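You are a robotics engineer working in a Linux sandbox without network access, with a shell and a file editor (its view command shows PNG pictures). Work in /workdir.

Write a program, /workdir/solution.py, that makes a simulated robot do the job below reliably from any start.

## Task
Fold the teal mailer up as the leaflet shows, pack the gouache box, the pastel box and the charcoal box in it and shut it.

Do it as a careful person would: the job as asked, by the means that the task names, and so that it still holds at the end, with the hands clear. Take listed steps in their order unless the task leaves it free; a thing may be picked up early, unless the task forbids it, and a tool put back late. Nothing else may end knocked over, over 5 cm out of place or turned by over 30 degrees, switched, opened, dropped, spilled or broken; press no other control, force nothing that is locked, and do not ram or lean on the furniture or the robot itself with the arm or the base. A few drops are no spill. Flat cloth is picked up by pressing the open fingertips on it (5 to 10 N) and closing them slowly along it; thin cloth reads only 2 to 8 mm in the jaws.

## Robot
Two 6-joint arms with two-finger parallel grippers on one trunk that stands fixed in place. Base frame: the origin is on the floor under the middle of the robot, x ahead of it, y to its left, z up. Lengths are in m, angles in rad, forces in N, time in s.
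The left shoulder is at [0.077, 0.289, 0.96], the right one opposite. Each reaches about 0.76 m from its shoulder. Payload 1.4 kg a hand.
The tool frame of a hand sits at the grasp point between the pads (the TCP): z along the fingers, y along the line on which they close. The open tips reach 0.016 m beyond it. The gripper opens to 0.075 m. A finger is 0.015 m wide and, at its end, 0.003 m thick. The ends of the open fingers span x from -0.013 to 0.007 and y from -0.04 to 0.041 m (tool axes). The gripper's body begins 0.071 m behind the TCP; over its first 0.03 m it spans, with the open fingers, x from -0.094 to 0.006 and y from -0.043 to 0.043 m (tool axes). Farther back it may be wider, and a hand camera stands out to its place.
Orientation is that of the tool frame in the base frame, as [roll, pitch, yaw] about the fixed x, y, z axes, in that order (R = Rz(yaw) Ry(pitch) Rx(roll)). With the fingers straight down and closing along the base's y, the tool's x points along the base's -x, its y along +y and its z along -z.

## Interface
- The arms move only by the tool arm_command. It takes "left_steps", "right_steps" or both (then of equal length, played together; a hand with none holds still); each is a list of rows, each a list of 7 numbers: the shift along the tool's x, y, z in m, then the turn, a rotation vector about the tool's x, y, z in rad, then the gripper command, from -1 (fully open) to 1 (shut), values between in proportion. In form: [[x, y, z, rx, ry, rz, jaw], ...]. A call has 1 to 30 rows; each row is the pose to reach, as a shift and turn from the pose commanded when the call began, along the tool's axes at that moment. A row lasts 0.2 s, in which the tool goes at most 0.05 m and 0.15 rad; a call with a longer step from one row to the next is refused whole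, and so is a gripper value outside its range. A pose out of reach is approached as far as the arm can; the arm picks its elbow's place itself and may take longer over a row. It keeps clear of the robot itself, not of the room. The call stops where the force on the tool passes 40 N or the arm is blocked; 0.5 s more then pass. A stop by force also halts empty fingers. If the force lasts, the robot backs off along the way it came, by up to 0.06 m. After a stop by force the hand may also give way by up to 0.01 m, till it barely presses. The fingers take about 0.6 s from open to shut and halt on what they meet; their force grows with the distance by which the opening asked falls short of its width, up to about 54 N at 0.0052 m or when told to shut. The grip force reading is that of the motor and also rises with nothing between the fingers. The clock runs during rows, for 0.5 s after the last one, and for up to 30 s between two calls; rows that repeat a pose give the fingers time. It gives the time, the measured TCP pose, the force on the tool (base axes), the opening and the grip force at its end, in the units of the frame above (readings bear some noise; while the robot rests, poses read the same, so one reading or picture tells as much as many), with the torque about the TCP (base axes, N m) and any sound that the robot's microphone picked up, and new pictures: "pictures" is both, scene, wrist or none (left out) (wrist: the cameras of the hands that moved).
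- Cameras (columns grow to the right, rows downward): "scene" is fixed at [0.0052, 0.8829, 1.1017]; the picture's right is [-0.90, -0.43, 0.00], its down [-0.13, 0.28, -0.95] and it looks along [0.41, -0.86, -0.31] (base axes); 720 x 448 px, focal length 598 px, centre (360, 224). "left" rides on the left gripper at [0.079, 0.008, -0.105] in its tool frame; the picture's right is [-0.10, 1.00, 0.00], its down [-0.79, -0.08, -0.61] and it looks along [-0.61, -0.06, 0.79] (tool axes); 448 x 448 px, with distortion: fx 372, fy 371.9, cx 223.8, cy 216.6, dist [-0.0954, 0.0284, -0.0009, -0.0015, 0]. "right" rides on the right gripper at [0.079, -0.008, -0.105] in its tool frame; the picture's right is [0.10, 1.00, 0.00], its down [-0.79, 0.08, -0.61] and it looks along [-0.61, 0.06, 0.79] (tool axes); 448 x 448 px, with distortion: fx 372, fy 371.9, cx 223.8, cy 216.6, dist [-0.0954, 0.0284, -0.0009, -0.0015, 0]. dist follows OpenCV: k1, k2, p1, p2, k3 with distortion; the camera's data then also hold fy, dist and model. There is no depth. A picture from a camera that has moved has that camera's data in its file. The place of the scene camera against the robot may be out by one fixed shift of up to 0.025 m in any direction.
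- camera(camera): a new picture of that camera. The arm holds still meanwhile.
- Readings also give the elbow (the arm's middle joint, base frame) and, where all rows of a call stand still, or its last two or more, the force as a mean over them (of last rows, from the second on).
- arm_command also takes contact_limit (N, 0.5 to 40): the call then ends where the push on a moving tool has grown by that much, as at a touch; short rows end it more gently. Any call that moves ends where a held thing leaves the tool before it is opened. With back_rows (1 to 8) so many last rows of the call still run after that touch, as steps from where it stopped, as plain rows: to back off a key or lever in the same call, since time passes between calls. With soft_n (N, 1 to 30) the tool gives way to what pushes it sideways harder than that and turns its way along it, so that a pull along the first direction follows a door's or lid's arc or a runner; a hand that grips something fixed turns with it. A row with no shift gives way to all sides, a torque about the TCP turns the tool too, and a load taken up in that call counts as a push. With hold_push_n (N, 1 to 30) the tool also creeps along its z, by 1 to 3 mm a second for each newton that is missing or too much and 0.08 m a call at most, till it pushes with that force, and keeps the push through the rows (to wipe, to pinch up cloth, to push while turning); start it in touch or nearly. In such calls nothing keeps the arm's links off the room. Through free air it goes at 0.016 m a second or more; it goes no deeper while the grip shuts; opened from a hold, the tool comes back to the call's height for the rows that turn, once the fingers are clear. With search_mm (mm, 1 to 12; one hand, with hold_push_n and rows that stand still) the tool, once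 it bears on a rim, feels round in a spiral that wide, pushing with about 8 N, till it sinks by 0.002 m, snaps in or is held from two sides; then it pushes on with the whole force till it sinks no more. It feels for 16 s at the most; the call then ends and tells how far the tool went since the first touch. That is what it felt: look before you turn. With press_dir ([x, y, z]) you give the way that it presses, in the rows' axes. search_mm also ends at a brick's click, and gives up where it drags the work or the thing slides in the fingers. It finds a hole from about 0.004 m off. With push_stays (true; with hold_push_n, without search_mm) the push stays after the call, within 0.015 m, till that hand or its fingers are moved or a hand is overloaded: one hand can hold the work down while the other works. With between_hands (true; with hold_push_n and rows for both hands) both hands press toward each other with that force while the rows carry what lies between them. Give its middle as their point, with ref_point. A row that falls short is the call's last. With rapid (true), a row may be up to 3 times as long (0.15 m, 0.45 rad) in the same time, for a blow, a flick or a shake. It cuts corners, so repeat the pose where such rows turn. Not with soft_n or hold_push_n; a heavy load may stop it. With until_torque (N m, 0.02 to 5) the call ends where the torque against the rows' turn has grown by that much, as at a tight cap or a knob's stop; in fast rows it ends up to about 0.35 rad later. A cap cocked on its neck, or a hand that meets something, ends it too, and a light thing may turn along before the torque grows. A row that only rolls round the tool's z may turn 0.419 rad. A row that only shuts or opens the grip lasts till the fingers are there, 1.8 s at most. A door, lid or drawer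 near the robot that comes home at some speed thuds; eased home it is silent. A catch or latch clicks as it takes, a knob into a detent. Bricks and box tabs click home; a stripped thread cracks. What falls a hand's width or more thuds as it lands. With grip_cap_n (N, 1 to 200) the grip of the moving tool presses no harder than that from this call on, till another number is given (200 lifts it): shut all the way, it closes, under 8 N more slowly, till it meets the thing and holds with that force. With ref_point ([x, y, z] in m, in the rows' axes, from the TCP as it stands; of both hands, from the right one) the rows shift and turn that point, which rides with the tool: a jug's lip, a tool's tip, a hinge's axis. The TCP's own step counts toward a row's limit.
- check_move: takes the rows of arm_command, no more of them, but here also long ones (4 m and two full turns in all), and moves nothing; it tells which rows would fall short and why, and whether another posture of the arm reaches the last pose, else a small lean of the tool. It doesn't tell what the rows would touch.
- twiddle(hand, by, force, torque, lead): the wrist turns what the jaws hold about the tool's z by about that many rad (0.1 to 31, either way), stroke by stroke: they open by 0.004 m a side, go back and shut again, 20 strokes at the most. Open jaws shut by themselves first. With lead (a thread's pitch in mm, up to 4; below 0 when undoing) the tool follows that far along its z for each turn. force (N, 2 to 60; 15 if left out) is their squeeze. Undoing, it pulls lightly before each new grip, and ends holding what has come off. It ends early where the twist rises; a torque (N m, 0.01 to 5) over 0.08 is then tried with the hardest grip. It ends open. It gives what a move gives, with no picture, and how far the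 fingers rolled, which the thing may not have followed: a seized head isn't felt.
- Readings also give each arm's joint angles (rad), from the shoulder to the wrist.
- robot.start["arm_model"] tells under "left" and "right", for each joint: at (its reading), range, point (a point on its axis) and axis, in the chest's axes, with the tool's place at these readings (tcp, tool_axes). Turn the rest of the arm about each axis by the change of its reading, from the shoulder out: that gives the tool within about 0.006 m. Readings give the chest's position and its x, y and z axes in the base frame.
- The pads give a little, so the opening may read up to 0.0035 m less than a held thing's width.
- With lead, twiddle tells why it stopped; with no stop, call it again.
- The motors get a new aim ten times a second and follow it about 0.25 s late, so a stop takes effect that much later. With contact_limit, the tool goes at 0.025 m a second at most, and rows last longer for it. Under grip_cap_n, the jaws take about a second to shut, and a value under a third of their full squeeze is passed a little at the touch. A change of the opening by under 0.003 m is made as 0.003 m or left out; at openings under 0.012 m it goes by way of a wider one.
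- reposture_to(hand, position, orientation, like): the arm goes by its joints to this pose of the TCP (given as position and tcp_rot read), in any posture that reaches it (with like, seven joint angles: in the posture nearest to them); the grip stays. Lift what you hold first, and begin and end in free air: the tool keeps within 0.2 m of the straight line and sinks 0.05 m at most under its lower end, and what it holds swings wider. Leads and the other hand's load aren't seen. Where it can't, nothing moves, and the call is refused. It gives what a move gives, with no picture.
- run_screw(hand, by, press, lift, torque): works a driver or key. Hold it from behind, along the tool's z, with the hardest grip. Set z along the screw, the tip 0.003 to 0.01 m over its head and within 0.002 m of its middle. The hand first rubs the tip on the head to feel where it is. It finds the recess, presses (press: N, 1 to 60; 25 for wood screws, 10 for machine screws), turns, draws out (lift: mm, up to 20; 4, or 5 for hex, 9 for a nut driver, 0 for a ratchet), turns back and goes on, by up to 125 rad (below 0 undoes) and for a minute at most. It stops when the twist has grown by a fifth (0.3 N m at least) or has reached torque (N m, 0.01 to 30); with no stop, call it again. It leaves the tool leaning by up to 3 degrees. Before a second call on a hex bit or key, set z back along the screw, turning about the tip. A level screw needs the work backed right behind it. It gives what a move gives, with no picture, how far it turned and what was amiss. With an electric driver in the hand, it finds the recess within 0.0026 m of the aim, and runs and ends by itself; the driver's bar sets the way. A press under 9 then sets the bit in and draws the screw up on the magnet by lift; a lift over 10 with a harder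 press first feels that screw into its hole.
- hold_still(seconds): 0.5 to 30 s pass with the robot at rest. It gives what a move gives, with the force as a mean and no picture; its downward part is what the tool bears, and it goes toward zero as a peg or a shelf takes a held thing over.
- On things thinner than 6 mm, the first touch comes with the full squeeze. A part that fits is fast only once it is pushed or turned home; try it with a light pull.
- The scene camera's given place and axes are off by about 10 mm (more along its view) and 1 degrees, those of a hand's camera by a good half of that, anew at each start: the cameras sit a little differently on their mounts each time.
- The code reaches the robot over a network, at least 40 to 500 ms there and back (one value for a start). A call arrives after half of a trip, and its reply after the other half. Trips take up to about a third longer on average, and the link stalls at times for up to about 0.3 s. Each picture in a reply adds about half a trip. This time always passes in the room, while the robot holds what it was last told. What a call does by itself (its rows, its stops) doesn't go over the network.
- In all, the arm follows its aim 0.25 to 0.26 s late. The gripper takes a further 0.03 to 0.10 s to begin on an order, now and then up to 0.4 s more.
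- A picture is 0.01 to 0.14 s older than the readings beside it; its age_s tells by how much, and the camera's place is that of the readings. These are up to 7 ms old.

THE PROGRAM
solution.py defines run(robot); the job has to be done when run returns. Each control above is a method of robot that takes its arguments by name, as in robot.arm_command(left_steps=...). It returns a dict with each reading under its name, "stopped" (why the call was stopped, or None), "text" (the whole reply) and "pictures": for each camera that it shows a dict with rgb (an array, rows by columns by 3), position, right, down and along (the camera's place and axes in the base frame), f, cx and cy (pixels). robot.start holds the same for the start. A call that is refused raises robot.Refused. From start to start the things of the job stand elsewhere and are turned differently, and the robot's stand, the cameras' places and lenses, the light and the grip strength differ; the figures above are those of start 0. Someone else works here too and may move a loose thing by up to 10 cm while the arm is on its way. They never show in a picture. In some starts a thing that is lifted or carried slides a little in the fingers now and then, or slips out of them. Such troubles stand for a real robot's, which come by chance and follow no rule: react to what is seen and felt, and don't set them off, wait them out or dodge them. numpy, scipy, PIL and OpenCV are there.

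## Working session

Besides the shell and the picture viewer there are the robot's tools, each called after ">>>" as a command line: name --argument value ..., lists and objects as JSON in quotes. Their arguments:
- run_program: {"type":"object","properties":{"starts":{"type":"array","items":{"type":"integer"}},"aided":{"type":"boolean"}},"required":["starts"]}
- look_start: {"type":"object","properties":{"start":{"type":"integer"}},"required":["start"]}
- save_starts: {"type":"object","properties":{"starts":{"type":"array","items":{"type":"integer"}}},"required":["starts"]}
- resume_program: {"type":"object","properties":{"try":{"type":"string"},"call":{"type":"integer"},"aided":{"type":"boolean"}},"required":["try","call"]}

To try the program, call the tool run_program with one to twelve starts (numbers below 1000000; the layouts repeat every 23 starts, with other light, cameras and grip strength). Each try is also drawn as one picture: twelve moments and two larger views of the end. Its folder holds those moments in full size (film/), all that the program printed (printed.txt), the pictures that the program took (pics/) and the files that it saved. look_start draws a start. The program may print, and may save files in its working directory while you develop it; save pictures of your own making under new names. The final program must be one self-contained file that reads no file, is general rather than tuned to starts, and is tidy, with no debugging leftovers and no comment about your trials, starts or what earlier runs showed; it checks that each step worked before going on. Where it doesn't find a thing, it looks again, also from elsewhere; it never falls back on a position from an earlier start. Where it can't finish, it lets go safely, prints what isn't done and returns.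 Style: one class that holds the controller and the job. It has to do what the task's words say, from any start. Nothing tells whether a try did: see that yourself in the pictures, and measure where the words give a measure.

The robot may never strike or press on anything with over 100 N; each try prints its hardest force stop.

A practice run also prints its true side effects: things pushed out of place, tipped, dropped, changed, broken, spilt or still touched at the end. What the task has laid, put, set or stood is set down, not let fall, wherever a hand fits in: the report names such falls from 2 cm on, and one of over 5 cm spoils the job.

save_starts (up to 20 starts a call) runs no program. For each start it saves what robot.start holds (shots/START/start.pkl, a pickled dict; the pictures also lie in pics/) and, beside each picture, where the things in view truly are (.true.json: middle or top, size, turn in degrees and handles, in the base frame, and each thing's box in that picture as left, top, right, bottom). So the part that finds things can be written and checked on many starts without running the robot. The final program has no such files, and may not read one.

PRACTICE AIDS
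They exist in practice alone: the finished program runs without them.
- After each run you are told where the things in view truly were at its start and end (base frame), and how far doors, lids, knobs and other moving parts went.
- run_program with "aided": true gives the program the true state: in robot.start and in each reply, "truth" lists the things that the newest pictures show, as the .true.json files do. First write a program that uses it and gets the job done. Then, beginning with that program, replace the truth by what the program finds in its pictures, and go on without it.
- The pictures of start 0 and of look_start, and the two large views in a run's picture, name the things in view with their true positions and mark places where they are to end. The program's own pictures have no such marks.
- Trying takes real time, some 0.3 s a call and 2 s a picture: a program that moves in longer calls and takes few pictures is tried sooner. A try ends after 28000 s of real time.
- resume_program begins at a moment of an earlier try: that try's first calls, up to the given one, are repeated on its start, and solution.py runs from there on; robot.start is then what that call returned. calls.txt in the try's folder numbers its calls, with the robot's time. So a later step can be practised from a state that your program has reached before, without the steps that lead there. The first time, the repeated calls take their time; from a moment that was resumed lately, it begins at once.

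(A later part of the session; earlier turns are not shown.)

```bash
cd /workdir && cat src/30_view.py src/40_belief.py
```

```text
# ---------------------------------------------------------------- pictures

class View:
    """One picture of a hand's camera, with the pose that the hand read when it was taken."""

    def __init__(self, hand, picture, p, R, opening):
        self.hand, self.p, self.R, self.opening = hand, p, R, opening
        self.rgb = np.asarray(picture["rgb"])
        self.focal = np.array([picture["f"], picture.get("fy", picture["f"])], float)
        self.centre = np.array([picture["cx"], picture["cy"]], float)
        self.dist = np.array(picture.get("dist", np.zeros(5)), float)
        self.place = np.array(picture["position"], float)
        a, _, b = np.linalg.svd(np.array([picture["right"], picture["down"], picture["along"]], float).T)
        self.axes = a @ b
        smooth = cv2.GaussianBlur(self.rgb.astype(np.float32), (0, 0), 0.7)
        self.light = smooth.mean(2)
        self.tint = (smooth[..., 1] + smooth[..., 2]) / 2 - smooth[..., 0]
        self.teal = self.tint / (self.light + 10)
        self.terms = error_terms(hand, p, R)
        self.terms[3:] -= cross_matrix(self.place - p) @ self.terms[:3]
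        self.terms[:3, 27:30] = self.terms[3:, 30:33] = R

    def pixels(self, local):
        """Pixels of points given in the camera's axes, and whether they are in the picture."""
        z = np.maximum(local[..., 2], 1e-3)
        x, y = np.clip(local[..., 0] / z, -1.3, 1.3), np.clip(local[..., 1] / z, -1.3, 1.3)
        k1, k2, p1, p2, k3 = self.dist
        r = x * x + y * y
        gain = 1 + r * (k1 + r * (k2 + r * k3))
        px = np.stack([x * gain + 2 * p1 * x * y + p2 * (r + 2 * x * x),
                       y * gain + p1 * (r + 2 * y * y) + 2 * p2 * x * y], -1) * self.focal + self.centre
        return px, (local[..., 2] > 0.02) & (px > 2).all(-1) & (px < np.array(self.light.shape[::-1]) - 3).all(-1)

    def rays(self, px):
        """Directions of pixels in the camera's axes."""
        K = np.array([[self.focal[0], 0, self.centre[0]], [0, self.focal[1], self.centre[1]], [0, 0, 1]])
        flat = cv2.undistortPoints(np.asarray(px, float).reshape(-1, 1, 2), K, self.dist).reshape(-1, 2)
        return np.c_[flat, np.ones(len(flat))]


def sample(image, px):
    px = np.asarray(px, np.float32)
    return cv2.remap(image, px[..., 0], px[..., 1], cv2.INTER_LINEAR, borderMode=cv2.BORDER_REPLICATE)


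def teal_edges(view, px, normal, reach, blind):
    """Looks along each normal for the place where teal ends; gives which were found and how far off."""
    span = float(np.ceil(reach.max()))
    steps = np.arange(-span - 3, span + 3.01, 0.5)
    lines = px[:, None] + normal[:, None] * steps[None, :, None]
    tint, teal, hidden = sample(view.tint, lines), sample(view.teal, lines), sample(blind, lines) > 0.01
    hidden |= ((lines < 1) | (lines > np.array(view.light.shape[::-1]) - 2)).any(-1)
    offsets = steps[6:-6]
    fall = (tint[:, :-4] - tint[:, 4:])[:, 4:-4]
    beyond = np.minimum(np.minimum(teal[:, 8:-4], teal[:, 10:-2]), teal[:, 12:])
    fits = (teal[:, :-12] > 0.3) & (beyond < 0.6 * teal[:, :-12]) & ~hidden[:, :-12] & ~hidden[:, 12:]
    fits &= np.abs(offsets) <= reach[:, None]
    score = np.where(fits, fall / (np.abs(tint[:, :-12]) + 5), 0) * np.exp(-0.5 * (offsets / reach[:, None]) ** 2)
    rows, best = np.arange(len(px)), np.clip(score.argmax(1), 1, len(offsets) - 2)
    before, peak, after = fall[rows, best - 1], fall[rows, best], fall[rows, best + 1]
    found = (score[rows, best] > 0.17) & (peak > 4) & (peak >= before) & (peak >= after)
    return found, offsets[best] + 0.25 * (after - before) / np.maximum(2 * peak - before - after, 1e-3)


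def fingertip_pixel(image, guess, zoom=4):
    """The end of the dark finger that points up toward `guess` in a brightness image, or None."""
    x0, y0 = int(guess[0]) - 40, int(guess[1]) - 45
    patch = cv2.resize(image[y0:y0 + 110, x0:x0 + 80], None, fx=zoom, fy=zoom, interpolation=cv2.INTER_CUBIC)
    dark, bright = np.percentile(patch[80 * zoom:], 10), np.percentile(patch[:20 * zoom], 30)
    if bright < dark + 12:
        return None
    _, labels = cv2.connectedComponents((patch < (dark + bright) / 2).astype(np.uint8))
    counts = np.bincount(labels[-1], minlength=2)[1:]
    if not counts.any():
        return None
    ys, xs = np.nonzero(labels == counts.argmax() + 1)
    end = ys < ys.min() + 2 * zoom
    if ys.min() < 2 * zoom or np.ptp(xs[end]) > 12 * zoom:
        return None
    return np.array([x0 + (xs[end].mean() + 0.5) / zoom - 0.5, y0 + ys.min() / zoom - 0.5])


# ---------------------------------------------------------------- what is known

ARM = {"left": slice(0, N_ERROR), "right": slice(N_ERROR, 2 * N_ERROR)}
POSE = slice(2 * N_ERROR, 2 * N_ERROR + 6)  # the mailer's x, y, lift, and its turns about x, y, z
ANGLE = {name: POSE.stop + i for i, name in enumerate(CREASES)}
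N_STATE = POSE.stop + len(CREASES)
SHOT_SPREAD = np.array([0.002] * 3 + [0.0006] * 3)  # the part of a camera's error that is new in each picture


class Belief:
    """Kalman filter over both arms' errors, the mailer's pose and its crease angles."""

    def __init__(self):
        self.x = np.r_[ERROR_MEAN, ERROR_MEAN, np.zeros(N_STATE - POSE.start)]
        self.P = np.diag(np.r_[ERROR_SPREAD, ERROR_SPREAD, np.full(N_STATE - POSE.start, 1e-4)] ** 2)

    def reset(self, index, value, spread):
        self.x[index] = value
        self.P[index, :] = self.P[:, index] = 0
        self.P[index, index] = spread ** 2

    def place_mailer(self, x, y, yaw, spread, yaw_spread):
        for k, (value, s) in enumerate(((x, spread), (y, spread), (0, 1e-4), (0, 1e-4), (0, 1e-4), (yaw, yaw_spread))):
            self.reset(POSE.start + k, value, s)

    def loosen(self, spread, yaw_spread):
        for k, s in ((0, spread), (1, spread), (5, yaw_spread)):
            self.P[POSE.start + k, POSE.start + k] += s ** 2

    def mailer(self, x=None):
        """The mailer's origin and axes in the base frame."""
        px, py, lift, roll, pitch, yaw = (self.x if x is None else x)[POSE]
        return np.array([px, py, TABLE_Z + lift]), turn((roll, pitch, 0)) @ Rz(yaw)

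    def angles(self, x=None):
        return {name: (self.x if x is None else x)[i] for name, i in ANGLE.items()}

    def true_pose(self, hand, p, R):
        error = error_terms(hand, p, R) @ self.x[ARM[hand]]
        return p + error[3:], turn(error[:3]) @ R

    def pose_to_read(self, hand, p, R):
        """The pose that a hand reads when it truly is at p, R."""
        read_p, read_R = p, R
        for _ in range(3):
            error = error_terms(hand, read_p, read_R) @ self.x[ARM[hand]]
            read_p, read_R = p - error[3:], turn(-error[:3]) @ R
        return read_p, read_R

    def camera(self, view, x=None, shot=0.0):
        error = view.terms @ (self.x if x is None else x)[ARM[view.hand]] + shot
        return view.place + error[3:], turn(error[:3]) @ view.axes

    def see_fingertip(self, view, tip, pixel):
        """Learns the camera's seat from the pixel at which it shows a point that is fixed to the tool."""
        seat = slice(ARM[view.hand].start + 27, ARM[view.hand].stop)
        place, axes = view.R.T @ (view.place - view.p), view.R.T @ view.axes

        def pixel_at(s):
            return view.pixels((tip - place - s[3:]) @ (turn(s[:3]) @ axes))[0]

        now = pixel_at(self.x[seat])
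        H = np.zeros((2, N_STATE))
        H[:, seat] = np.array([pixel_at(self.x[seat] + 1e-5 * e) - now for e in np.eye(6)]).T / 1e-5
        gain = self.P @ H.T @ np.linalg.inv(H @ self.P @ H.T + np.eye(2) * 0.6 ** 2)
        self.x = self.x + gain @ (pixel - now)
        self.P = self.P - gain @ H @ self.P

    def expected_edges(self, view, x, shot):
        """The cut edges in sight: their pixels, normals, and how the pixels move along them with the state."""
        origin, axes = self.mailer(x)
        eye, eye_axes = self.camera(view, x, shot)
        frames = {name: (axes @ R, origin + axes @ t) for name, (R, t) in panel_frames(self.angles(x)).items()}
        points, along, outward = (np.empty_like(EDGE_POINTS) for _ in range(3))
        facing = np.empty(len(points))
        for name, (R, t) in frames.items():
            own = EDGE_OWNERS == name
            middle = EDGE_POINTS[own] @ R.T + t
            facing[own] = unit(eye - middle) @ R[:, 2]
            points[own] = middle + np.outer(np.sign(facing[own]), R[:, 2]) * CARD / 2
            outward[own] = EDGE_NORMALS[own] @ R.T
            along[own] = np.cross(R[:, 2], outward[own])
        px, seen = view.pixels((points - eye) @ eye_axes)
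        seen &= np.abs(facing) > 0.2
        for name, (R, t) in frames.items():
            seen &= ~(behind_panel(name, (eye - t) @ R, (points + 0.5 * MM * outward - t) @ R) & (EDGE_OWNERS != name))
        points, along, outward, px, owners = points[seen], along[seen], outward[seen], px[seen], EDGE_OWNERS[seen]
        slope = np.stack([view.pixels((points + 1e-4 * e - eye) @ eye_axes)[0] - px for e in np.eye(3)], -1) / 1e-4
        normal = unit(np.einsum("nij,nj->ni", slope, along)[:, ::-1] * (1, -1) + 1e-9)
        pull = np.einsum("ni,nij->nj", normal, slope)
        sign = np.sign((pull * outward).sum(1))[:, None]
        normal, pull = normal * sign, pull * sign
        H = np.zeros((len(px), N_STATE + 6))
        H[:, N_STATE:] = -np.c_[np.cross(points - eye, pull), pull]
        H[:, ARM[view.hand]] = H[:, N_STATE:] @ view.terms
        H[:, POSE] = np.c_[pull, np.cross(points - origin, pull)]
        for name in set(owners):
            own = owners == name
            while name != "base":
                parent, at, axis, _, _ = PANELS[name]
                R, t = frames[name]
                H[own, ANGLE[name]] = np.cross(points[own] - R @ at - t, pull[own]) @ (R @ axis)
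                name = parent
        return px, normal, H, owners

    def fit(self, view, blind, start=None):
        """Fits the state to the teal edges in a picture, without keeping it; gives state, covariance, matches."""
        prior = np.r_[self.x, np.zeros(6)]
        P = np.zeros((N_STATE + 6,) * 2)
        P[:N_STATE, :N_STATE], P[N_STATE:, N_STATE:] = self.P, np.diag(SHOT_SPREAD ** 2)
        x, after, matched = prior.copy(), P, np.array([], str)
        if start is not None:
            x[:N_STATE] = start
        for limit in (60, 40, 25, 15, 9, 5, 3, 3):
            px, normal, H, owners = self.expected_edges(view, x[:N_STATE], x[N_STATE:])
            if len(px) < 10:
                break
            reach = np.clip(3 * np.sqrt(((H @ P) * H).sum(1)), 3, limit)
            found, offset = teal_edges(view, px, normal, reach, blind)
            H, offset, scale = H[found], offset[found], np.maximum(reach[found] / 4, 0.8)
            miss, linearised = offset, x
            for _ in range(4):
                weight = 1 / (1 + (miss / scale) ** 2) / (2.5 * scale) ** 2
                after = np.linalg.solve(np.eye(len(P)) + P @ (H.T * weight) @ H, P)
                x = prior + after @ (H.T @ (weight * (offset + H @ (linearised - prior))))
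                miss = offset - H @ (x - linearised)
            matched = owners[found][np.abs(miss) < 1.5]
        return x[:N_STATE], (after + after.T)[:N_STATE, :N_STATE] / 2, matched


def behind_panel(name, eye, points):
    """Which points a panel hides from the eye; all in the panel's flat axes."""
    rise = points[:, 2] - eye[2]
    share = (CARD / 2 - eye[2]) / np.where(np.abs(rise) < 1e-9, 1e-9, rise)
    hit = eye[:2] + share[:, None] * (points[:, :2] - eye[:2])
    return (share > 0) & (share < 1) & inside(convex(PANELS[name][3]), hit)


def inside(polygon, points):
    edge, to = np.roll(polygon, -1, 0) - polygon, points[:, None] - polygon
    return (edge[:, 0] * to[..., 1] - edge[:, 1] * to[..., 0] >= 0).all(1)
```

```bash
cd /workdir && cat dev/ctl.py
```

```text
from collections import namedtuple
Key = namedtuple('Key', 'tip R width jaw force')   # middle between the fingertips
STIFFNESS = np.array([80, 80, 80, 10, 10, 10.])


def key(finger, uvz, angles, width, jaw=None, push=0.0):
    R = hand_axes(*angles) if np.ndim(angles) == 1 else angles
    return Key(np.array(uvz, float) * MM - finger * R[:, 1] * (width / 2 + 1) * MM, R, width * MM,
               1 - 2 * width / 75 if jaw is None else jaw, -push * UP if np.ndim(push) == 0 else np.array(push, float))


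def moved(k, o, Q):
    return k._replace(tip=o + Q @ k.tip, R=Q @ k.R, force=Q @ k.force)


def arc(name, flat, **angles):
    R, t = panel_frames({k.replace('_', ' '): v * DEG for k, v in angles.items()})[name]
    return (R @ (np.array(flat, float) * MM) + t) / MM


class Ctl:
    def __init__(self, robot):
        self.robot, self.reply = robot, robot.start
        self.belief = Belief()
        self.command = {h: self.read(h) for h in HANDS}
        self.jaw = {h: -1.0 for h in HANDS}
        self.aim = {h: self.where(h) for h in HANDS}
        self.calls = 0
        self.log = []
        self.truth = {}
        self.note(robot.start)
        self.out = open('log.txt', 'w')

    def say(self, *a):
        print(*a, file=self.out, flush=True)

    def note(self, r):
        for t in r.get('truth', []):
            self.truth[t['name'].replace('teal mailer ', '')] = t
        self.fresh = [t['name'].replace('teal mailer ', '') for t in r.get('truth', [])]
        self.log.append((self.calls, dict(r), self.belief.x.copy()))
        if r.get('heard'): self.say('   heard', r['heard'], self.calls)

    def snap(self):
        S = self.__dict__.setdefault('snaps', {}); last = S[max(S)] if S else None
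        P = last['P'] if last and np.array_equal(last['P'], self.belief.P) else self.belief.P.copy()
        S[self.calls] = dict(P=P, x=self.belief.x.copy(), command=dict(self.command), aim={h: tuple(k) for h, k in self.aim.items()}, jaw=dict(self.jaw), truth=dict(self.truth), calls=self.calls,
                             reply={k: v for k, v in self.reply.items() if k not in ('pictures', 'truth', 'text', 'arm_model')})

    def resume(self, run, n):
        import glob
        d = pickle.load(open(glob.glob(f'/workdir/runs/{run}*')[0] + '/snaps.pkl', 'rb'))[n]
        self.belief.x, self.belief.P = d.pop('x'), d.pop('P'); self.__dict__.update(d); self.aim = {h: Key(*x) for h, x in d['aim'].items()}; self.fresh = []
        self.shown = {n: t.get('now', 0) for n, t in self.truth.items()}

    def call(self, name, **kw):
        self.snap()
        r = getattr(self.robot, name)(**kw)
        self.calls += 1
        if 'left_position' in r or 'right_position' in r:
            self.reply = {**self.reply, **r}
        self.note(r)
        return r

    def read(self, hand):
        return np.array(self.reply[hand + "_position"]), Rotation.from_euler("xyz", self.reply[hand + "_tcp_rot"]).as_matrix()

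    def where(self, hand):
        p, R = self.belief.true_pose(hand, *self.read(hand))
        return Key(p + R @ TIP, R, self.reply[hand + '_gripper_width'], self.jaw[hand], np.zeros(3))

    def order(self, hand, k):
        p, R = self.belief.pose_to_read(hand, k.tip - k.R @ TIP, k.R)
        q, m = solve_arm(hand, p, R)
        if k.force.any():
            points, axes, _, _ = chain(hand, q)
            q = q + np.cross(axes, p + R @ TIP - points) @ k.force / STIFFNESS
            p, R = chain(hand, q)[2:]
            m = min(m, solve_arm(hand, p, R)[1])
        if m < 0: raise RuntimeError(f'{hand} out of reach {q} {m}')
        return p, R

    def play(self, paths, **options):
        count = max(map(len, paths.values()))
        paths = {h: rows + rows[-1:] * (count - len(rows)) for h, rows in paths.items()}
        poses = {h: [self.order(h, k) for k in rows] for h, rows in paths.items()}
        lead = max(int(max(np.linalg.norm(rows[0][0] - self.command[h][0]) / .045, np.linalg.norm(turn_vector(self.command[h][1].T @ rows[0][1])) / .14)) for h, rows in poses.items())
        for h in poses if lead else ():
            (p0, R0), (p1, R1) = self.command[h], poses[h][0]
            poses[h] = [(p0 + (p1 - p0) * t, R0 @ turn(turn_vector(R0.T @ R1) * t)) for t in np.arange(1, lead + 1) / (lead + 1)] + poses[h]
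            paths[h] = paths[h][:1] * lead + paths[h]
        count += lead
        pictures, loose = options.pop('pictures', 'none'), options.pop('loose', 3)
        k = 0
        while k < count:
            n = min(30, count - k)
            for h in poses:
                for i in range(n):
                    if np.linalg.norm(turn_vector(self.command[h][1].T @ poses[h][k + i][1])) > 1.6:
                        n = max(i, 1); break
            steps = {}
            for h in poses:
                p0, R0 = self.command[h]
                steps[h + '_steps'] = [[*map(float, R0.T @ (p - p0)), *map(float, turn_vector(R0.T @ R)), float(row.jaw)] for (p, R), row in zip(poses[h][k:k + n], paths[h][k:k + n])]
            k += n
            r = self.call('arm_command', **steps, **options, pictures=pictures if k == count else 'none')
            short = [key for key in r if 'reach' in key]
            for h in poses:
                self.command[h], self.aim[h], self.jaw[h] = poses[h][k - 1], paths[h][k - 1], paths[h][k - 1].jaw
            if r['stopped'] and 'held thing left' in r['stopped'] and loose > 0:
                self.say('(left)'); aims = dict(self.aim); row = int(r['stopped'].split('row ')[1].split()[0])
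                for h in HANDS: self.command[h] = self.read(h)
                return self.play({h: paths[h][k - n + row - 1:] if h in paths else [aims[h]] for h in HANDS}, pictures=pictures, loose=loose - 1, **options)
            if r['stopped'] or short:
                self.say('STOP', self.calls, r['stopped'], [(key[:5], r[key][:90]) for key in short])
                for h in (HANDS if r['stopped'] else poses): self.command[h], self.aim[h] = self.read(h), self.where(h)
                break
        return r

    def rows(self, hand, keys, speed=0.12, spin=0.55, hold=0):
        a, out = self.aim[hand], []
        for b in keys:
            rv = turn_vector(a.R.T @ b.R)
            n = int(np.ceil(5 * max(0.01, np.linalg.norm(b.tip - a.tip) / speed, np.linalg.norm(rv) / spin, np.linalg.norm(b.force - a.force) / 25)))
            for t in np.arange(1, n + 1) / n:
                w = a.width + (b.width - a.width) * t
                out.append(Key(a.tip + (b.tip - a.tip) * t, a.R @ turn(rv * t), w, b.jaw if 1 in (a.jaw, b.jaw) else 1 - 2 * w / OPENING, a.force + (b.force - a.force) * t))
            a = b
        return out + out[-1:] * hold

    def move(self, hand, *keys, speed=0.12, spin=0.55, hold=0, exact=0, **options):
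        r = self.play({hand: self.rows(hand, keys, speed, spin, hold)}, **options)
        for _ in range(exact):
            miss = keys[-1].tip - self.where(hand).tip
            if np.linalg.norm(miss) < 0.002: break
            r = self.play({hand: self.rows(hand, [self.aim[hand]._replace(tip=self.aim[hand].tip + miss)], .05)})
        return r

    def shift(self, hand, d, **kw):
        k = self.aim[hand]
        return self.move(hand, k._replace(tip=k.tip + d, force=np.zeros(3)), **kw)

    def swing(self, hand, goal, **options):
        a, b = solve_arm(hand, *self.command[hand])[0], solve_arm(hand, *self.order(hand, goal))[0]
        p, R = chain(hand, a + (b - a) * np.linspace(0, 1, 21)[:, None])[2:]
        n = int(np.ceil(20 * max(np.linalg.norm(np.diff(p, axis=0), axis=1).max() / 0.04, np.linalg.norm(turn_vector(np.swapaxes(R[:-1], 1, 2) @ R[1:]), axis=1).max() / 0.13)) or 1)
        poses = [self.belief.true_pose(hand, *chain(hand, a + (b - a) * k / n)[2:]) for k in range(1, n + 1)]
        return self.play({hand: [goal._replace(tip=p + R @ TIP, R=R) for p, R in poses]}, **options)

    def view(self, hand, r=None):
        r = r or self.call('camera', camera=hand)
        return View(hand, r['pictures'][hand], *self.read(hand), self.reply[hand + '_gripper_width'])

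    def blind(self, v):
        dark = ((v.teal < .15) & (v.light < .33 * np.percentile(v.light, 95))).astype(np.uint8)
        return cv2.dilate(cv2.morphologyEx(dark, cv2.MORPH_OPEN, np.ones((7, 7))), np.ones((3, 3))).astype(np.float32)

    def K(self, *a, **kw):
        return moved(key(*a, **kw), *self.belief.mailer())

    def M(self, p):
        o, A = self.belief.mailer(); return (p - o) @ A / MM

    def sync(self):
        if 'teal mailer' not in self.fresh: self.call('camera', camera='scene')
        t = self.truth['teal mailer']
        self.belief.place_mailer(*t['centre'][:2], t['yaw'] * DEG, 0.0005, 0.005)

    def checkpoint(self, name):
        pickle.dump({k: (v.__dict__ if k == 'belief' else {h: tuple(x) for h, x in v.items()} if k == 'aim' else v) for k, v in self.__dict__.items() if k not in ('robot', 'log', 'out', 'snaps')}, open(name + '.ck', 'wb'))
        self.say('checkpoint', name, self.calls)

    def restore(self, path):
        d = pickle.load(open('/workdir/runs/' + path + '.ck', 'rb')); self.belief.__dict__.update(d.pop('belief')); self.__dict__.update(d)
        self.aim = {h: Key(*x) for h, x in d['aim'].items()} if 'aim' in d else {h: self.where(h) for h in HANDS}

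    def tips(self, tag, *hands):
        s = f'{tag} #{self.calls}'; Q = self.belief.mailer()[1]
        f = lambda v: ','.join(f'{x:.0f}' for x in v)
        for h in hands:
            k = self.where(h); y = k.R[:, 1] * (k.width / 2 + MM)
            a = Rotation.from_matrix(Q.T @ k.R @ DOWN).as_euler('ZYX', degrees=True) * (1, -1, 1)
            s += f' {h[0]}:' + (f'L{f(self.M(k.tip + y))} R{f(self.M(k.tip - y))}' if k.width > .008 else f(self.M(k.tip))) + f' A{f(a)} w{k.width * 1000:.1f} g{self.reply[h + "_grasp_force"]:.0f} F{f(np.array(self.reply[h + "_ft_force"]) @ Q)}'
        t = self.truth['teal mailer']
        s += f' | {f(self.M(np.array(t["centre"])))} y{t["yaw"] - self.belief.x[POSE][5] / DEG:.0f} t{t["tilt"]} '
        seen = self.__dict__.setdefault('shown', {})
        for n, t in sorted(self.truth.items()):
            if abs(t.get('now', 0) - seen.get(n, 0)) > 0.9:
                s += ''.join(w[0] for w in n.split()) + f'={t["now"]:.0f} '; seen[n] = t['now']
        self.say(s)

    def angle(self, name):
        if name not in self.fresh: self.call('camera', camera='scene')
        return self.truth[name]['now']

    def save(self):
        pickle.dump(self.log, open('log.pkl', 'wb')); self.snap(); pickle.dump(self.snaps, open('snaps.pkl', 'wb'))

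    def pose(self):
        t = self.truth['teal mailer']
        return f"pose {t['centre']} {t['yaw']} tilt {t['tilt']}"

    def park(self, h, up=.86):
        if self.aim[h].tip[2] < up: self.shift(h, UP * (up - self.aim[h].tip[2]))
        self.swing(h, key(0, (280, 360 * SIDE[h], 920), (0,), self.aim[h].width * 1000))

    def stiffness(self, hand, k):
        points, axes, _, _ = chain(hand, solve_arm(hand, k.tip - k.R @ TIP, k.R)[0])
        J = np.cross(axes, k.tip - points)
        return np.linalg.inv(J.T @ (J / STIFFNESS[:, None]))

    def trace(self, hand, steps, speed=.06, gain=.7, tag=None, also=(), **options):
        extra = np.zeros(3)
        for n, (k, Q) in enumerate(steps):
            Q = self.belief.mailer()[1] @ Q
            r = self.move(hand, k._replace(force=k.force + Q @ extra), speed=speed, pictures='scene' if tag and n % 2 == (len(steps) - 1) % 2 else 'none', **options)
            miss = k.tip - self.where(hand).tip
            if tag and n % 2 == (len(steps) - 1) % 2: self.tips(f'{tag}{n} m{(miss @ Q / MM).round()} x{extra.round()}', hand, *also)
            if r['stopped']: raise RuntimeError('stopped')
            extra = np.clip(extra + gain * Q.T @ self.stiffness(hand, k) @ miss, -12, 12)
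```

```bash
cd /workdir && cat dev/keys.py dev/ops.py
```

```text
def moment(a, length=190): return .008 * length / 190 * np.clip(a, -16, 16)
def axes2(h, lean, roll): return Rz(h * DEG) @ Rx(roll * DEG) @ Ry(-lean * DEG) @ DOWN
FLIP = np.diag([-1., 1, 1])

def mirrored(k, s):
    return k if s > 0 else k._replace(tip=FLIP @ k.tip, R=FLIP @ k.R @ np.diag([1., -1, 1]), force=FLIP @ k.force)

def frame(name, angles): return panel_frames({k: v * DEG for k, v in angles.items()})[name]

def touch(name, flat, angles, R, w=0, finger=0, force=0):
    Q, t = frame(name, angles)
    k = key(finger, (Q @ (np.array([*flat, 0]) * MM) + t) / MM, R, w, None if w else .97, Q[:, 2] * force)
    B = (k.tip + (BALLS + BALL_TRAVEL * k.width - TIP) @ R.T - t) @ Q
    n, o = BORDERS[name]; beside = np.maximum((B[:, :2] @ n.T - o).max(-1), 0)
    high = np.where(beside < BALL_RADII, B[:, 2] + np.sqrt(np.maximum(BALL_RADII ** 2 - beside ** 2, 0)), -1)
    return k._replace(tip=k.tip - Q[:, 2] * high[:55].max())

def off(k, *d): return k._replace(tip=k.tip + np.array(d) * MM, force=np.zeros(3))
def hold_key(z, w, push=0): return key(0, (-55, -58, z), (0, 30, 0), w, None if w > 3 else 1, push)
def ear_key(z, w, push=0, v=25, u=-95): return key(0, (u, v, z), (90, 44, 0), w, None if w > 3 else 1, push)
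def swung(k, at, rv): Q = turn(np.array(rv) * DEG); at = np.array(at) * MM; return k._replace(tip=at + Q @ (k.tip - at), R=Q @ k.R)

def back_ear_keys(b):
    return [touch('right back ear', (132, 92), {'back': b + db, 'right back ear': e}, axes2(90, lean, roll), force=moment(e, 62) / .04 * (e > 0))
            for e, db, lean, roll in ((-15, -3, 30, 50), (15, 3, 30, 50), (40, 8, 32, 48), (65, 8, 35, 45), (88, 3, 38, 40), (108, -3, 42, 33), (128, -8, 45, 24), (148, -12, 45, 14))]

def front_ear_keys():
    return [touch('right front ear', (130, -94), {'front': 90, 'right front ear': e}, axes2(90, 18, 20), force=moment(e, 62) / .038 * (e > 0)) for e in (-35, 5, 35, 60, 85, 105, 130, 155)]

def flap_key(u, z, w=0, lean=8, roll=55, f=1, push=0): return key(f, (u, -5, z), axes2(90, lean, roll), w, None if w else .97, push)

def side_keys():
    steps = []
    for phi, top, inner, w, lean, roll in ((20, 5, 5, 0, 8, 55), (35, 8, 8, 25, 8, 52), (50, 8, 8, 45, 10, 50), (70, 8, 8, 55, 14, 50), (88, 12, 10, 60, 18, 48), (90, 40, 12, 62, 20, 46),
                                           (90, 65, 12, 64, 22, 42), (90, 88, 12, 66, 22, 33), (90, 97, 25, 62, 22, 20), (90, 97, 43, 50, 22, 10), (90, 97, 60, 36, 22, 3)):
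        A = {'right outer': phi, 'right top': top, 'right inner': inner}; Q = frame('right inner', A)[0]
        steps.append((key(1, arc('right inner', (214, -5, -1.5), **A), axes2(90, lean, roll), w, None if w else .97, Q[:, 2] * moment(top, 111) / .045), Q))
    return steps

def panel_key(name, angles, flat, slant, w, finger=0, force=(0, 0, 0), bulk=1):
    """Hand in a panel's plane, pointing inward along -u and by `slant` toward -v."""
    Q, t = frame(name, angles); z = np.array([-math.cos(slant * DEG), -math.sin(slant * DEG), 0]); y = np.array([0, 0, bulk])
    return key(finger * bulk, (Q @ (np.array(flat) * MM) + t) / MM, Q @ np.c_[np.cross(y, z), y, z], w, None if w > 3 else 1, Q @ force)

def tuck_keys(b, l, t0, slant=15, turns=(40, 65, 90, 115)):
    K = lambda t, u, w, dl=0: panel_key('tuck', {'back': b, 'lid': l + dl, 'tuck': t}, (u, 272, 1.5), slant, w)
    return [K(t0, 130, 60), K(t0, 62, 60), K(t0, 62, 3)] + [K(t, 62, 3) for t in turns]

def wing_keys(b, l, slant=20, bulk=1):
    K = lambda u, z, w, dl, f=(0, 0, 0): panel_key('lid', {'back': b, 'lid': l + dl}, (u, 180, z), slant, w, 1, f, bulk)
    return [K(175, -22, 20, 0), K(128, -22, 20, 0), K(128, 8, 25, 10, (0, 0, 1.5)), K(120, 28, 40, 12, (-1, 0, 1.5)), K(104, 40, 60, 8, (-2, 0, 1)), K(84, 42, 62, 0, (-2, 0, 0)), K(66, 37, 46, 0, (-1.5, 0, 0)), K(52, 26, 29, 0), K(50, 11, 10, 0)]

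def corner_key(b, l, t, ra=34, rb=32, gap=0):
    A = arc('lid', (0, 241 - ra, -.5), back=b, lid=l); B = arc('tuck', (0, 241 + rb, -.5 - gap), back=b, lid=l, tuck=t); d = A - B
    return key(0, (A + B) / 2, (180, 0, -math.degrees(math.atan2(d[2], d[1]))), np.linalg.norm(d) - 1)

def tuck_pinch(l, t, w, back=0, z=1.5, slant=45, u=25): return panel_key('tuck', {'back': 90, 'lid': l, 'tuck': t}, (u + back * math.cos(slant * DEG), 275 + back * math.sin(slant * DEG), z), slant, w)
def wing_key(l, w, lean=25, roll=50, force=1): return touch('right wing', (126, 198), {'back': 90, 'lid': l, 'right wing': w}, axes2(90, lean, roll), force=force * moment(w, 105) / .039 * (w > 0))
WING = ((-22, 0, 22, 52), (15, 7, 25, 50), (45, 8, 30, 48), (75, 4, 35, 45), (100, -2, 40, 40), (122, -6, 44, 32), (142, -9, 46, 24), (160, -11, 46, 18))
def wing_steps(l, more=0):
    return [touch('right wing', (133, 188), {'back': 90, 'lid': l + dl, 'right wing': w + more * (w > 150)}, axes2(90, lean, roll), force=moment(w, 105) / .046 * (w > 0)) for w, dl, lean, roll in WING]
def front_key(z, w, push=0, lean=45): return key(0, (-52, -58, z), (0, lean, 0), w, None if w > 3 else 1, push)
def corner(l, t, roll, lean=42, rb=38, gap=0, w=None):
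    B = arc('tuck', (0, 241 + rb, -.5 - gap), back=90, lid=l, tuck=t); C = arc('lid', (0, 241, -.5), back=90, lid=l)
    d, n = np.array([0, math.cos(roll * DEG), -math.sin(roll * DEG)]), np.array([0, math.cos(l * DEG), math.sin(l * DEG)])
    w = w or (C - B) @ n / (d @ n)
    return key(0, B + d * w / 2, axes2(180, lean, roll), w - 1)
def W(c, k, s=1): return moved(mirrored(k, s), *c.belief.mailer())
def T(c, keys, s): return [(W(c, k, s), np.eye(3)) for k in keys]
def hands(s): return ('right', 'left') if s > 0 else ('left', 'right')

def grab(c, s):
    h = hands(s)[1]
    c.swing(h, W(c, hold_key(110, 40), s)); c.move(h, W(c, hold_key(40, 40), s), hold=1, exact=1)
    c.move(h, W(c, hold_key(40, 3), s), hold=1, grip_cap_n=200); c.tips('grab', h)

def let_go(c, h, up=70):
    k = c.where(h); c.move(h, k._replace(width=.04, jaw=-.07), hold=1); c.shift(h, UP * up * MM)

def carry(c, h, held, x, y, yaw):
    p0 = c.belief.x[POSE][[0, 1, 5]]; p1 = np.array([x, y, yaw * DEG])
    at = lambda p, z: moved(off(held, 0, 0, z), np.array([*p[:2], TABLE_Z]), Rz(p[2]))
    c.move(h, at(p0, 12), speed=.06)
    c.move(h, *[at(p0 + (p1 - p0) * t, 12) for t in np.linspace(0, 1, 9)[1:]], speed=.08, spin=.4)
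    c.move(h, at(p1, 0)._replace(force=-10 * UP), speed=.03, pictures='scene'); c.say(c.pose()); c.sync(); c.tips('down', h)

def ears(c, s):
    h = hands(s)[0]; n = h + ' '
    be, fe = back_ear_keys(c.angle('back wall')), front_ear_keys()
    c.swing(h, W(c, off(be[0], 45, 5, 25), s)); c.move(h, W(c, off(be[0], 0, 0, 0), s), speed=.08); c.tips('behind', h)
    c.trace(h, T(c, be[1:], s), tag='be'); c.call('hold_still', seconds=4)
    c.move(h, *[W(c, k, s) for k in (off(be[6], 0, -5, 0), off(be[5], 0, -10, 5), off(be[4], 10, -15, 15), off(be[3], 50, -35, 60))], pictures='scene'); c.tips('off', h)
    c.S[n + 'back ear'] = 88
    c.swing(h, W(c, off(fe[0], 20, 0, 60), s)); c.move(h, W(c, off(fe[0], 0, 0, 0), s), speed=.08)
    c.trace(h, T(c, fe[1:], s), tag='fe'); c.call('hold_still', seconds=4)
    c.move(h, *[W(c, off(fe[i], 0, 0, 0), s) for i in (6, 5, 4)], W(c, off(fe[3], 10, 5, 0), s), W(c, off(fe[3], 40, 0, 70), s), pictures='scene'); c.tips('off', h)
    c.S[n + 'front ear'] = 88

def pinch_ear(c):
    c.sync()
    b = c.S['back'] = c.angle('back wall'); E = lambda z, w, a, push=0: W(c, swung(ear_key(z, w), (0, 59, 1.5), (a - 90, 0, 0))._replace(force=-push * UP))
    c.swing('left', W(c, off(swung(ear_key(35, 40), (0, 59, 1.5), (b - 90, 0, 0)), 0, -40, 55))); c.move('left', E(35, 40, b), hold=1, exact=1)
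    c.move('left', E(35, 3, b), hold=1, grip_cap_n=200); c.tips('ear', 'left')
    c.move('left', E(35, 3, 93), speed=.04); c.move('left', E(35, 3, 94, 15), pictures='scene'); c.tips('upright', 'left'); c.S['back'] = 90

def lean_lid(c):
    K = lambda a, d=0, f=0: W(c, key(0, arc('lid', (30, 225, 3 + d), back=92, lid=a), (90, 55, 0), 0, .97, frame('lid', {'back': 92, 'lid': a})[0][:, 2] * -f))
    c.swing('right', K(0, 30)); c.move('right', K(0), K(-15, 0, 2), K(-33, 0, 3), speed=.06, pictures='scene'); c.tips('lid', 'right')
    c.call('hold_still', seconds=3); c.move('right', K(-20), K(0, 30), pictures='scene'); c.tips('lid', 'right'); c.S['lid'] = -10

def side(c, s, held):
    h, g = hands(s); K = lambda *a, **kw: W(c, flap_key(*a, **kw), s)
    c.swing(h, K(262, 45)); c.move(h, K(262, 7), speed=.06)
    c.move(g, W(c, off(swung(held, (-98, 0, 0), (0, -4, 0)), 0, 0, 1), s), speed=.06, pictures='scene'); c.tips('lift', g, h)
    c.move(h, K(226, 7), K(213, 16), speed=.06)
    c.move(g, W(c, swung(held, held.tip / MM, (0, 3, 0))._replace(force=-18 * UP), s), speed=.05, pictures='scene'); c.tips('down', g, h); c.sync()
    c.trace(h, [(W(c, k, s), Q if s > 0 else FLIP @ Q @ FLIP) for k, Q in side_keys()], tag='s')
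    squeeze(c, s)

def wall_key(z, w, u=94.5): return key(0, (u, -5, z), axes2(90, 22, 0), w, None if w > 10 else 1)

def squeeze(c, s):
    h = hands(s)[0]
    c.move(h, W(c, wall_key(28, 26, 88), s), W(c, wall_key(13, 28, 87), s), speed=.04, exact=1); c.tips('ready', h)
    c.move(h, W(c, wall_key(13, 18, 92), s), W(c, wall_key(13, 10), s), speed=.02, hold=3, pictures='scene'); c.tips('squeeze', h)
    c.S.update({f'{h} {n}': 90 for n in ('outer', 'top', 'inner')})

def back_wall(c):
    R = lambda v, z, push=0, roll=55, u=28: c.K(0, (u, v, z), (0, 0, roll), 0, .97, push)
    L = lambda v, z, push=0, roll=-55, w=45, u=0: c.K(-1, (u, v, z), (0, 0, roll), w, None if w else .97, push)
    c.move('left', L(315, 5, roll=-50, w=0), speed=.03, hold=1, exact=1)
    c.move('left', L(291, 6, roll=-50, w=0), speed=.04)
    c.move('left', L(272, 46, roll=-52, w=0), L(268, 48), speed=.05)
    c.move('left', L(118, 48), speed=.06, pictures='scene'); c.tips('under', 'left')
    Q = lambda a: Rx(a * DEG)
    step = lambda v, a, more=0: (L(*arc('back', (0, v, -1.5), back=a)[1:], Q(a)[:, 2] * (moment(a) / (v - 59) / MM + 1.5 + more), w=45 if a < 100 else 20 if a < 110 else 0), Q(a))
    c.trace('left', [step(*x) for x in ((120, 48), (116, 60), (114, 75), (114, 90), (114, 105))], tag='b', also=['right'])
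    k = c.aim['right']; c.move('right', k._replace(R=R(0, 0, roll=73).R)); c.sync()
    c.trace('left', [step(114, 120), step(114, 134), step(114, 146, 1), step(114, 153, 2), step(114, 156, 3)], tag='b', also=['right']); c.call('hold_still', seconds=5); c.angle('back wall'); c.tips('held')
    B = lambda a: L(*arc('back', (0, 114, -1.5), back=a)[1:], w=0)
    c.move('left', *map(B, (140, 125, 110, 90, 70)), L(130, 60, w=0), L(190, 60, w=0), speed=.1, pictures='scene'); c.tips('back', 'left')
    c.move('right', R(-30, 45, roll=65), R(-62, 58), R(-110, 62), R(-130, 90), speed=.1, pictures='scene'); c.tips('off', 'right')

def hold_front(c, s):
    h = hands(s)[1]; K = lambda *a: W(c, front_key(*a), s)
    c.swing(h, K(100, 30)); c.move(h, K(46, 30), hold=1, exact=1); c.move(h, K(46, 3), hold=2, grip_cap_n=200); c.move(h, K(46, 3, 8), pictures='scene'); c.sync(); c.tips('hold', h)

def fold_wing(c, s):
    h = hands(s)[0]; l = c.angle('lid'); K = wing_steps(l)
    c.swing(h, W(c, off(K[0], 50, 0, 20), s)); c.move(h, W(c, K[0], s), speed=.08)
    c.trace(h, T(c, K[1:], s), tag='w'); c.call('hold_still', seconds=4); c.angle('lid'); c.tips('held')
    c.move(h, *[W(c, off(K[i], 0, 0, 0), s) for i in (6, 5, 4)], W(c, off(K[3], 10, 0, 0), s), W(c, off(K[3], 50, -10, 20), s), pictures='scene'); c.tips('off', h)
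    c.S[h + ' wing'] = 92

def fold_tuck(c):
    h = 'right'; l = c.angle('lid'); K = lambda *a: W(c, tuck_pinch(*a))
    c.swing(h, K(l, 45, 70, 45, -18)); c.move(h, K(l, 45, 70, 0, -18), exact=1, pictures='scene'); c.tips('over', h)
    c.move(h, K(l, 42, 40, 0, -12), K(l, 42, 20, 0, -3), speed=.04, loose=9); c.move(h, K(l, 42, 3), hold=2, grip_cap_n=200, pictures='scene'); c.tips('pinched', h)
    for a, t in ((l - 2, 75), (-30, 95), (-35, 114)):
        c.move(h, K(a, t, 3), spin=.4, speed=.06, pictures='scene'); c.tips(f'tuck{t}', h)
    c.call('hold_still', seconds=4)
    c.move(h, K(-28, 90, 3), K(-15, 66, 3), K(0, 62, 3), K(14, 60, 3), speed=.06, pictures='scene'); c.tips('forward', h); c.call('hold_still', seconds=2)
    c.move(h, K(2, 60, 3), speed=.06); c.move(h, K(2, 60, 30), hold=1); c.move(h, K(2, 60, 30, 50), pictures='scene'); c.tips('off', h)
    c.S.update(lid=c.angle('lid'), tuck=60)

def shut(c):
    h = 'right'; l, t = c.angle('lid'), c.angle('tuck flap')
    def K(l, t, roll, w=None, f=1):
        k = corner(l, t, roll, w=w); A = {'back': 90, 'lid': l, 'tuck': t}
        return W(c, k._replace(force=f * (frame('tuck', A)[0][:, 2] * 2.6 + frame('lid', A)[0][:, 2] * 1.6 * (t > 90)))), np.eye(3)
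    c.swing(h, W(c, off(corner(l, t, 15, w=52), 0, 0, 25))); c.move(h, K(l, t, 15, 52, 0)[0], speed=.05)
    c.trace(h, [K(6, 78, 15, 50, .5), K(12, 95, 15), K(22, 110, 8), K(36, 112, -5), K(48, 112, -16), K(56, 112, -24), K(63, 112, -31), K(71, 112, -36)], speed=.05, tag='c', loose=9)
    A = lambda l, s=79, d=0: arc('lid', (0, 126 + s, -.5 - d), back=90, lid=l)
    P = lambda l, roll, w, push=0, s=79, d=0: W(c, key(-1, A(l, s, d), axes2(180, 42, roll), w, None, frame('lid', {'back': 90, 'lid': l})[0][:, 2] * push))
    c.move(h, P(72, -25, 47, 3), P(74, -10, 52, 3), speed=.05, pictures='scene', loose=9); c.tips('B off', h)
    for l, push in ((80, 4), (87, 6), (92, 9)):
        c.move(h, P(l, 12, 50, push), speed=.05, pictures='scene', loose=9); c.tips(f'press{l}', h)
    c.call('hold_still', seconds=6); c.move(h, P(90, 12, 50, 0, d=60), pictures='scene'); c.tips('off', h)
```

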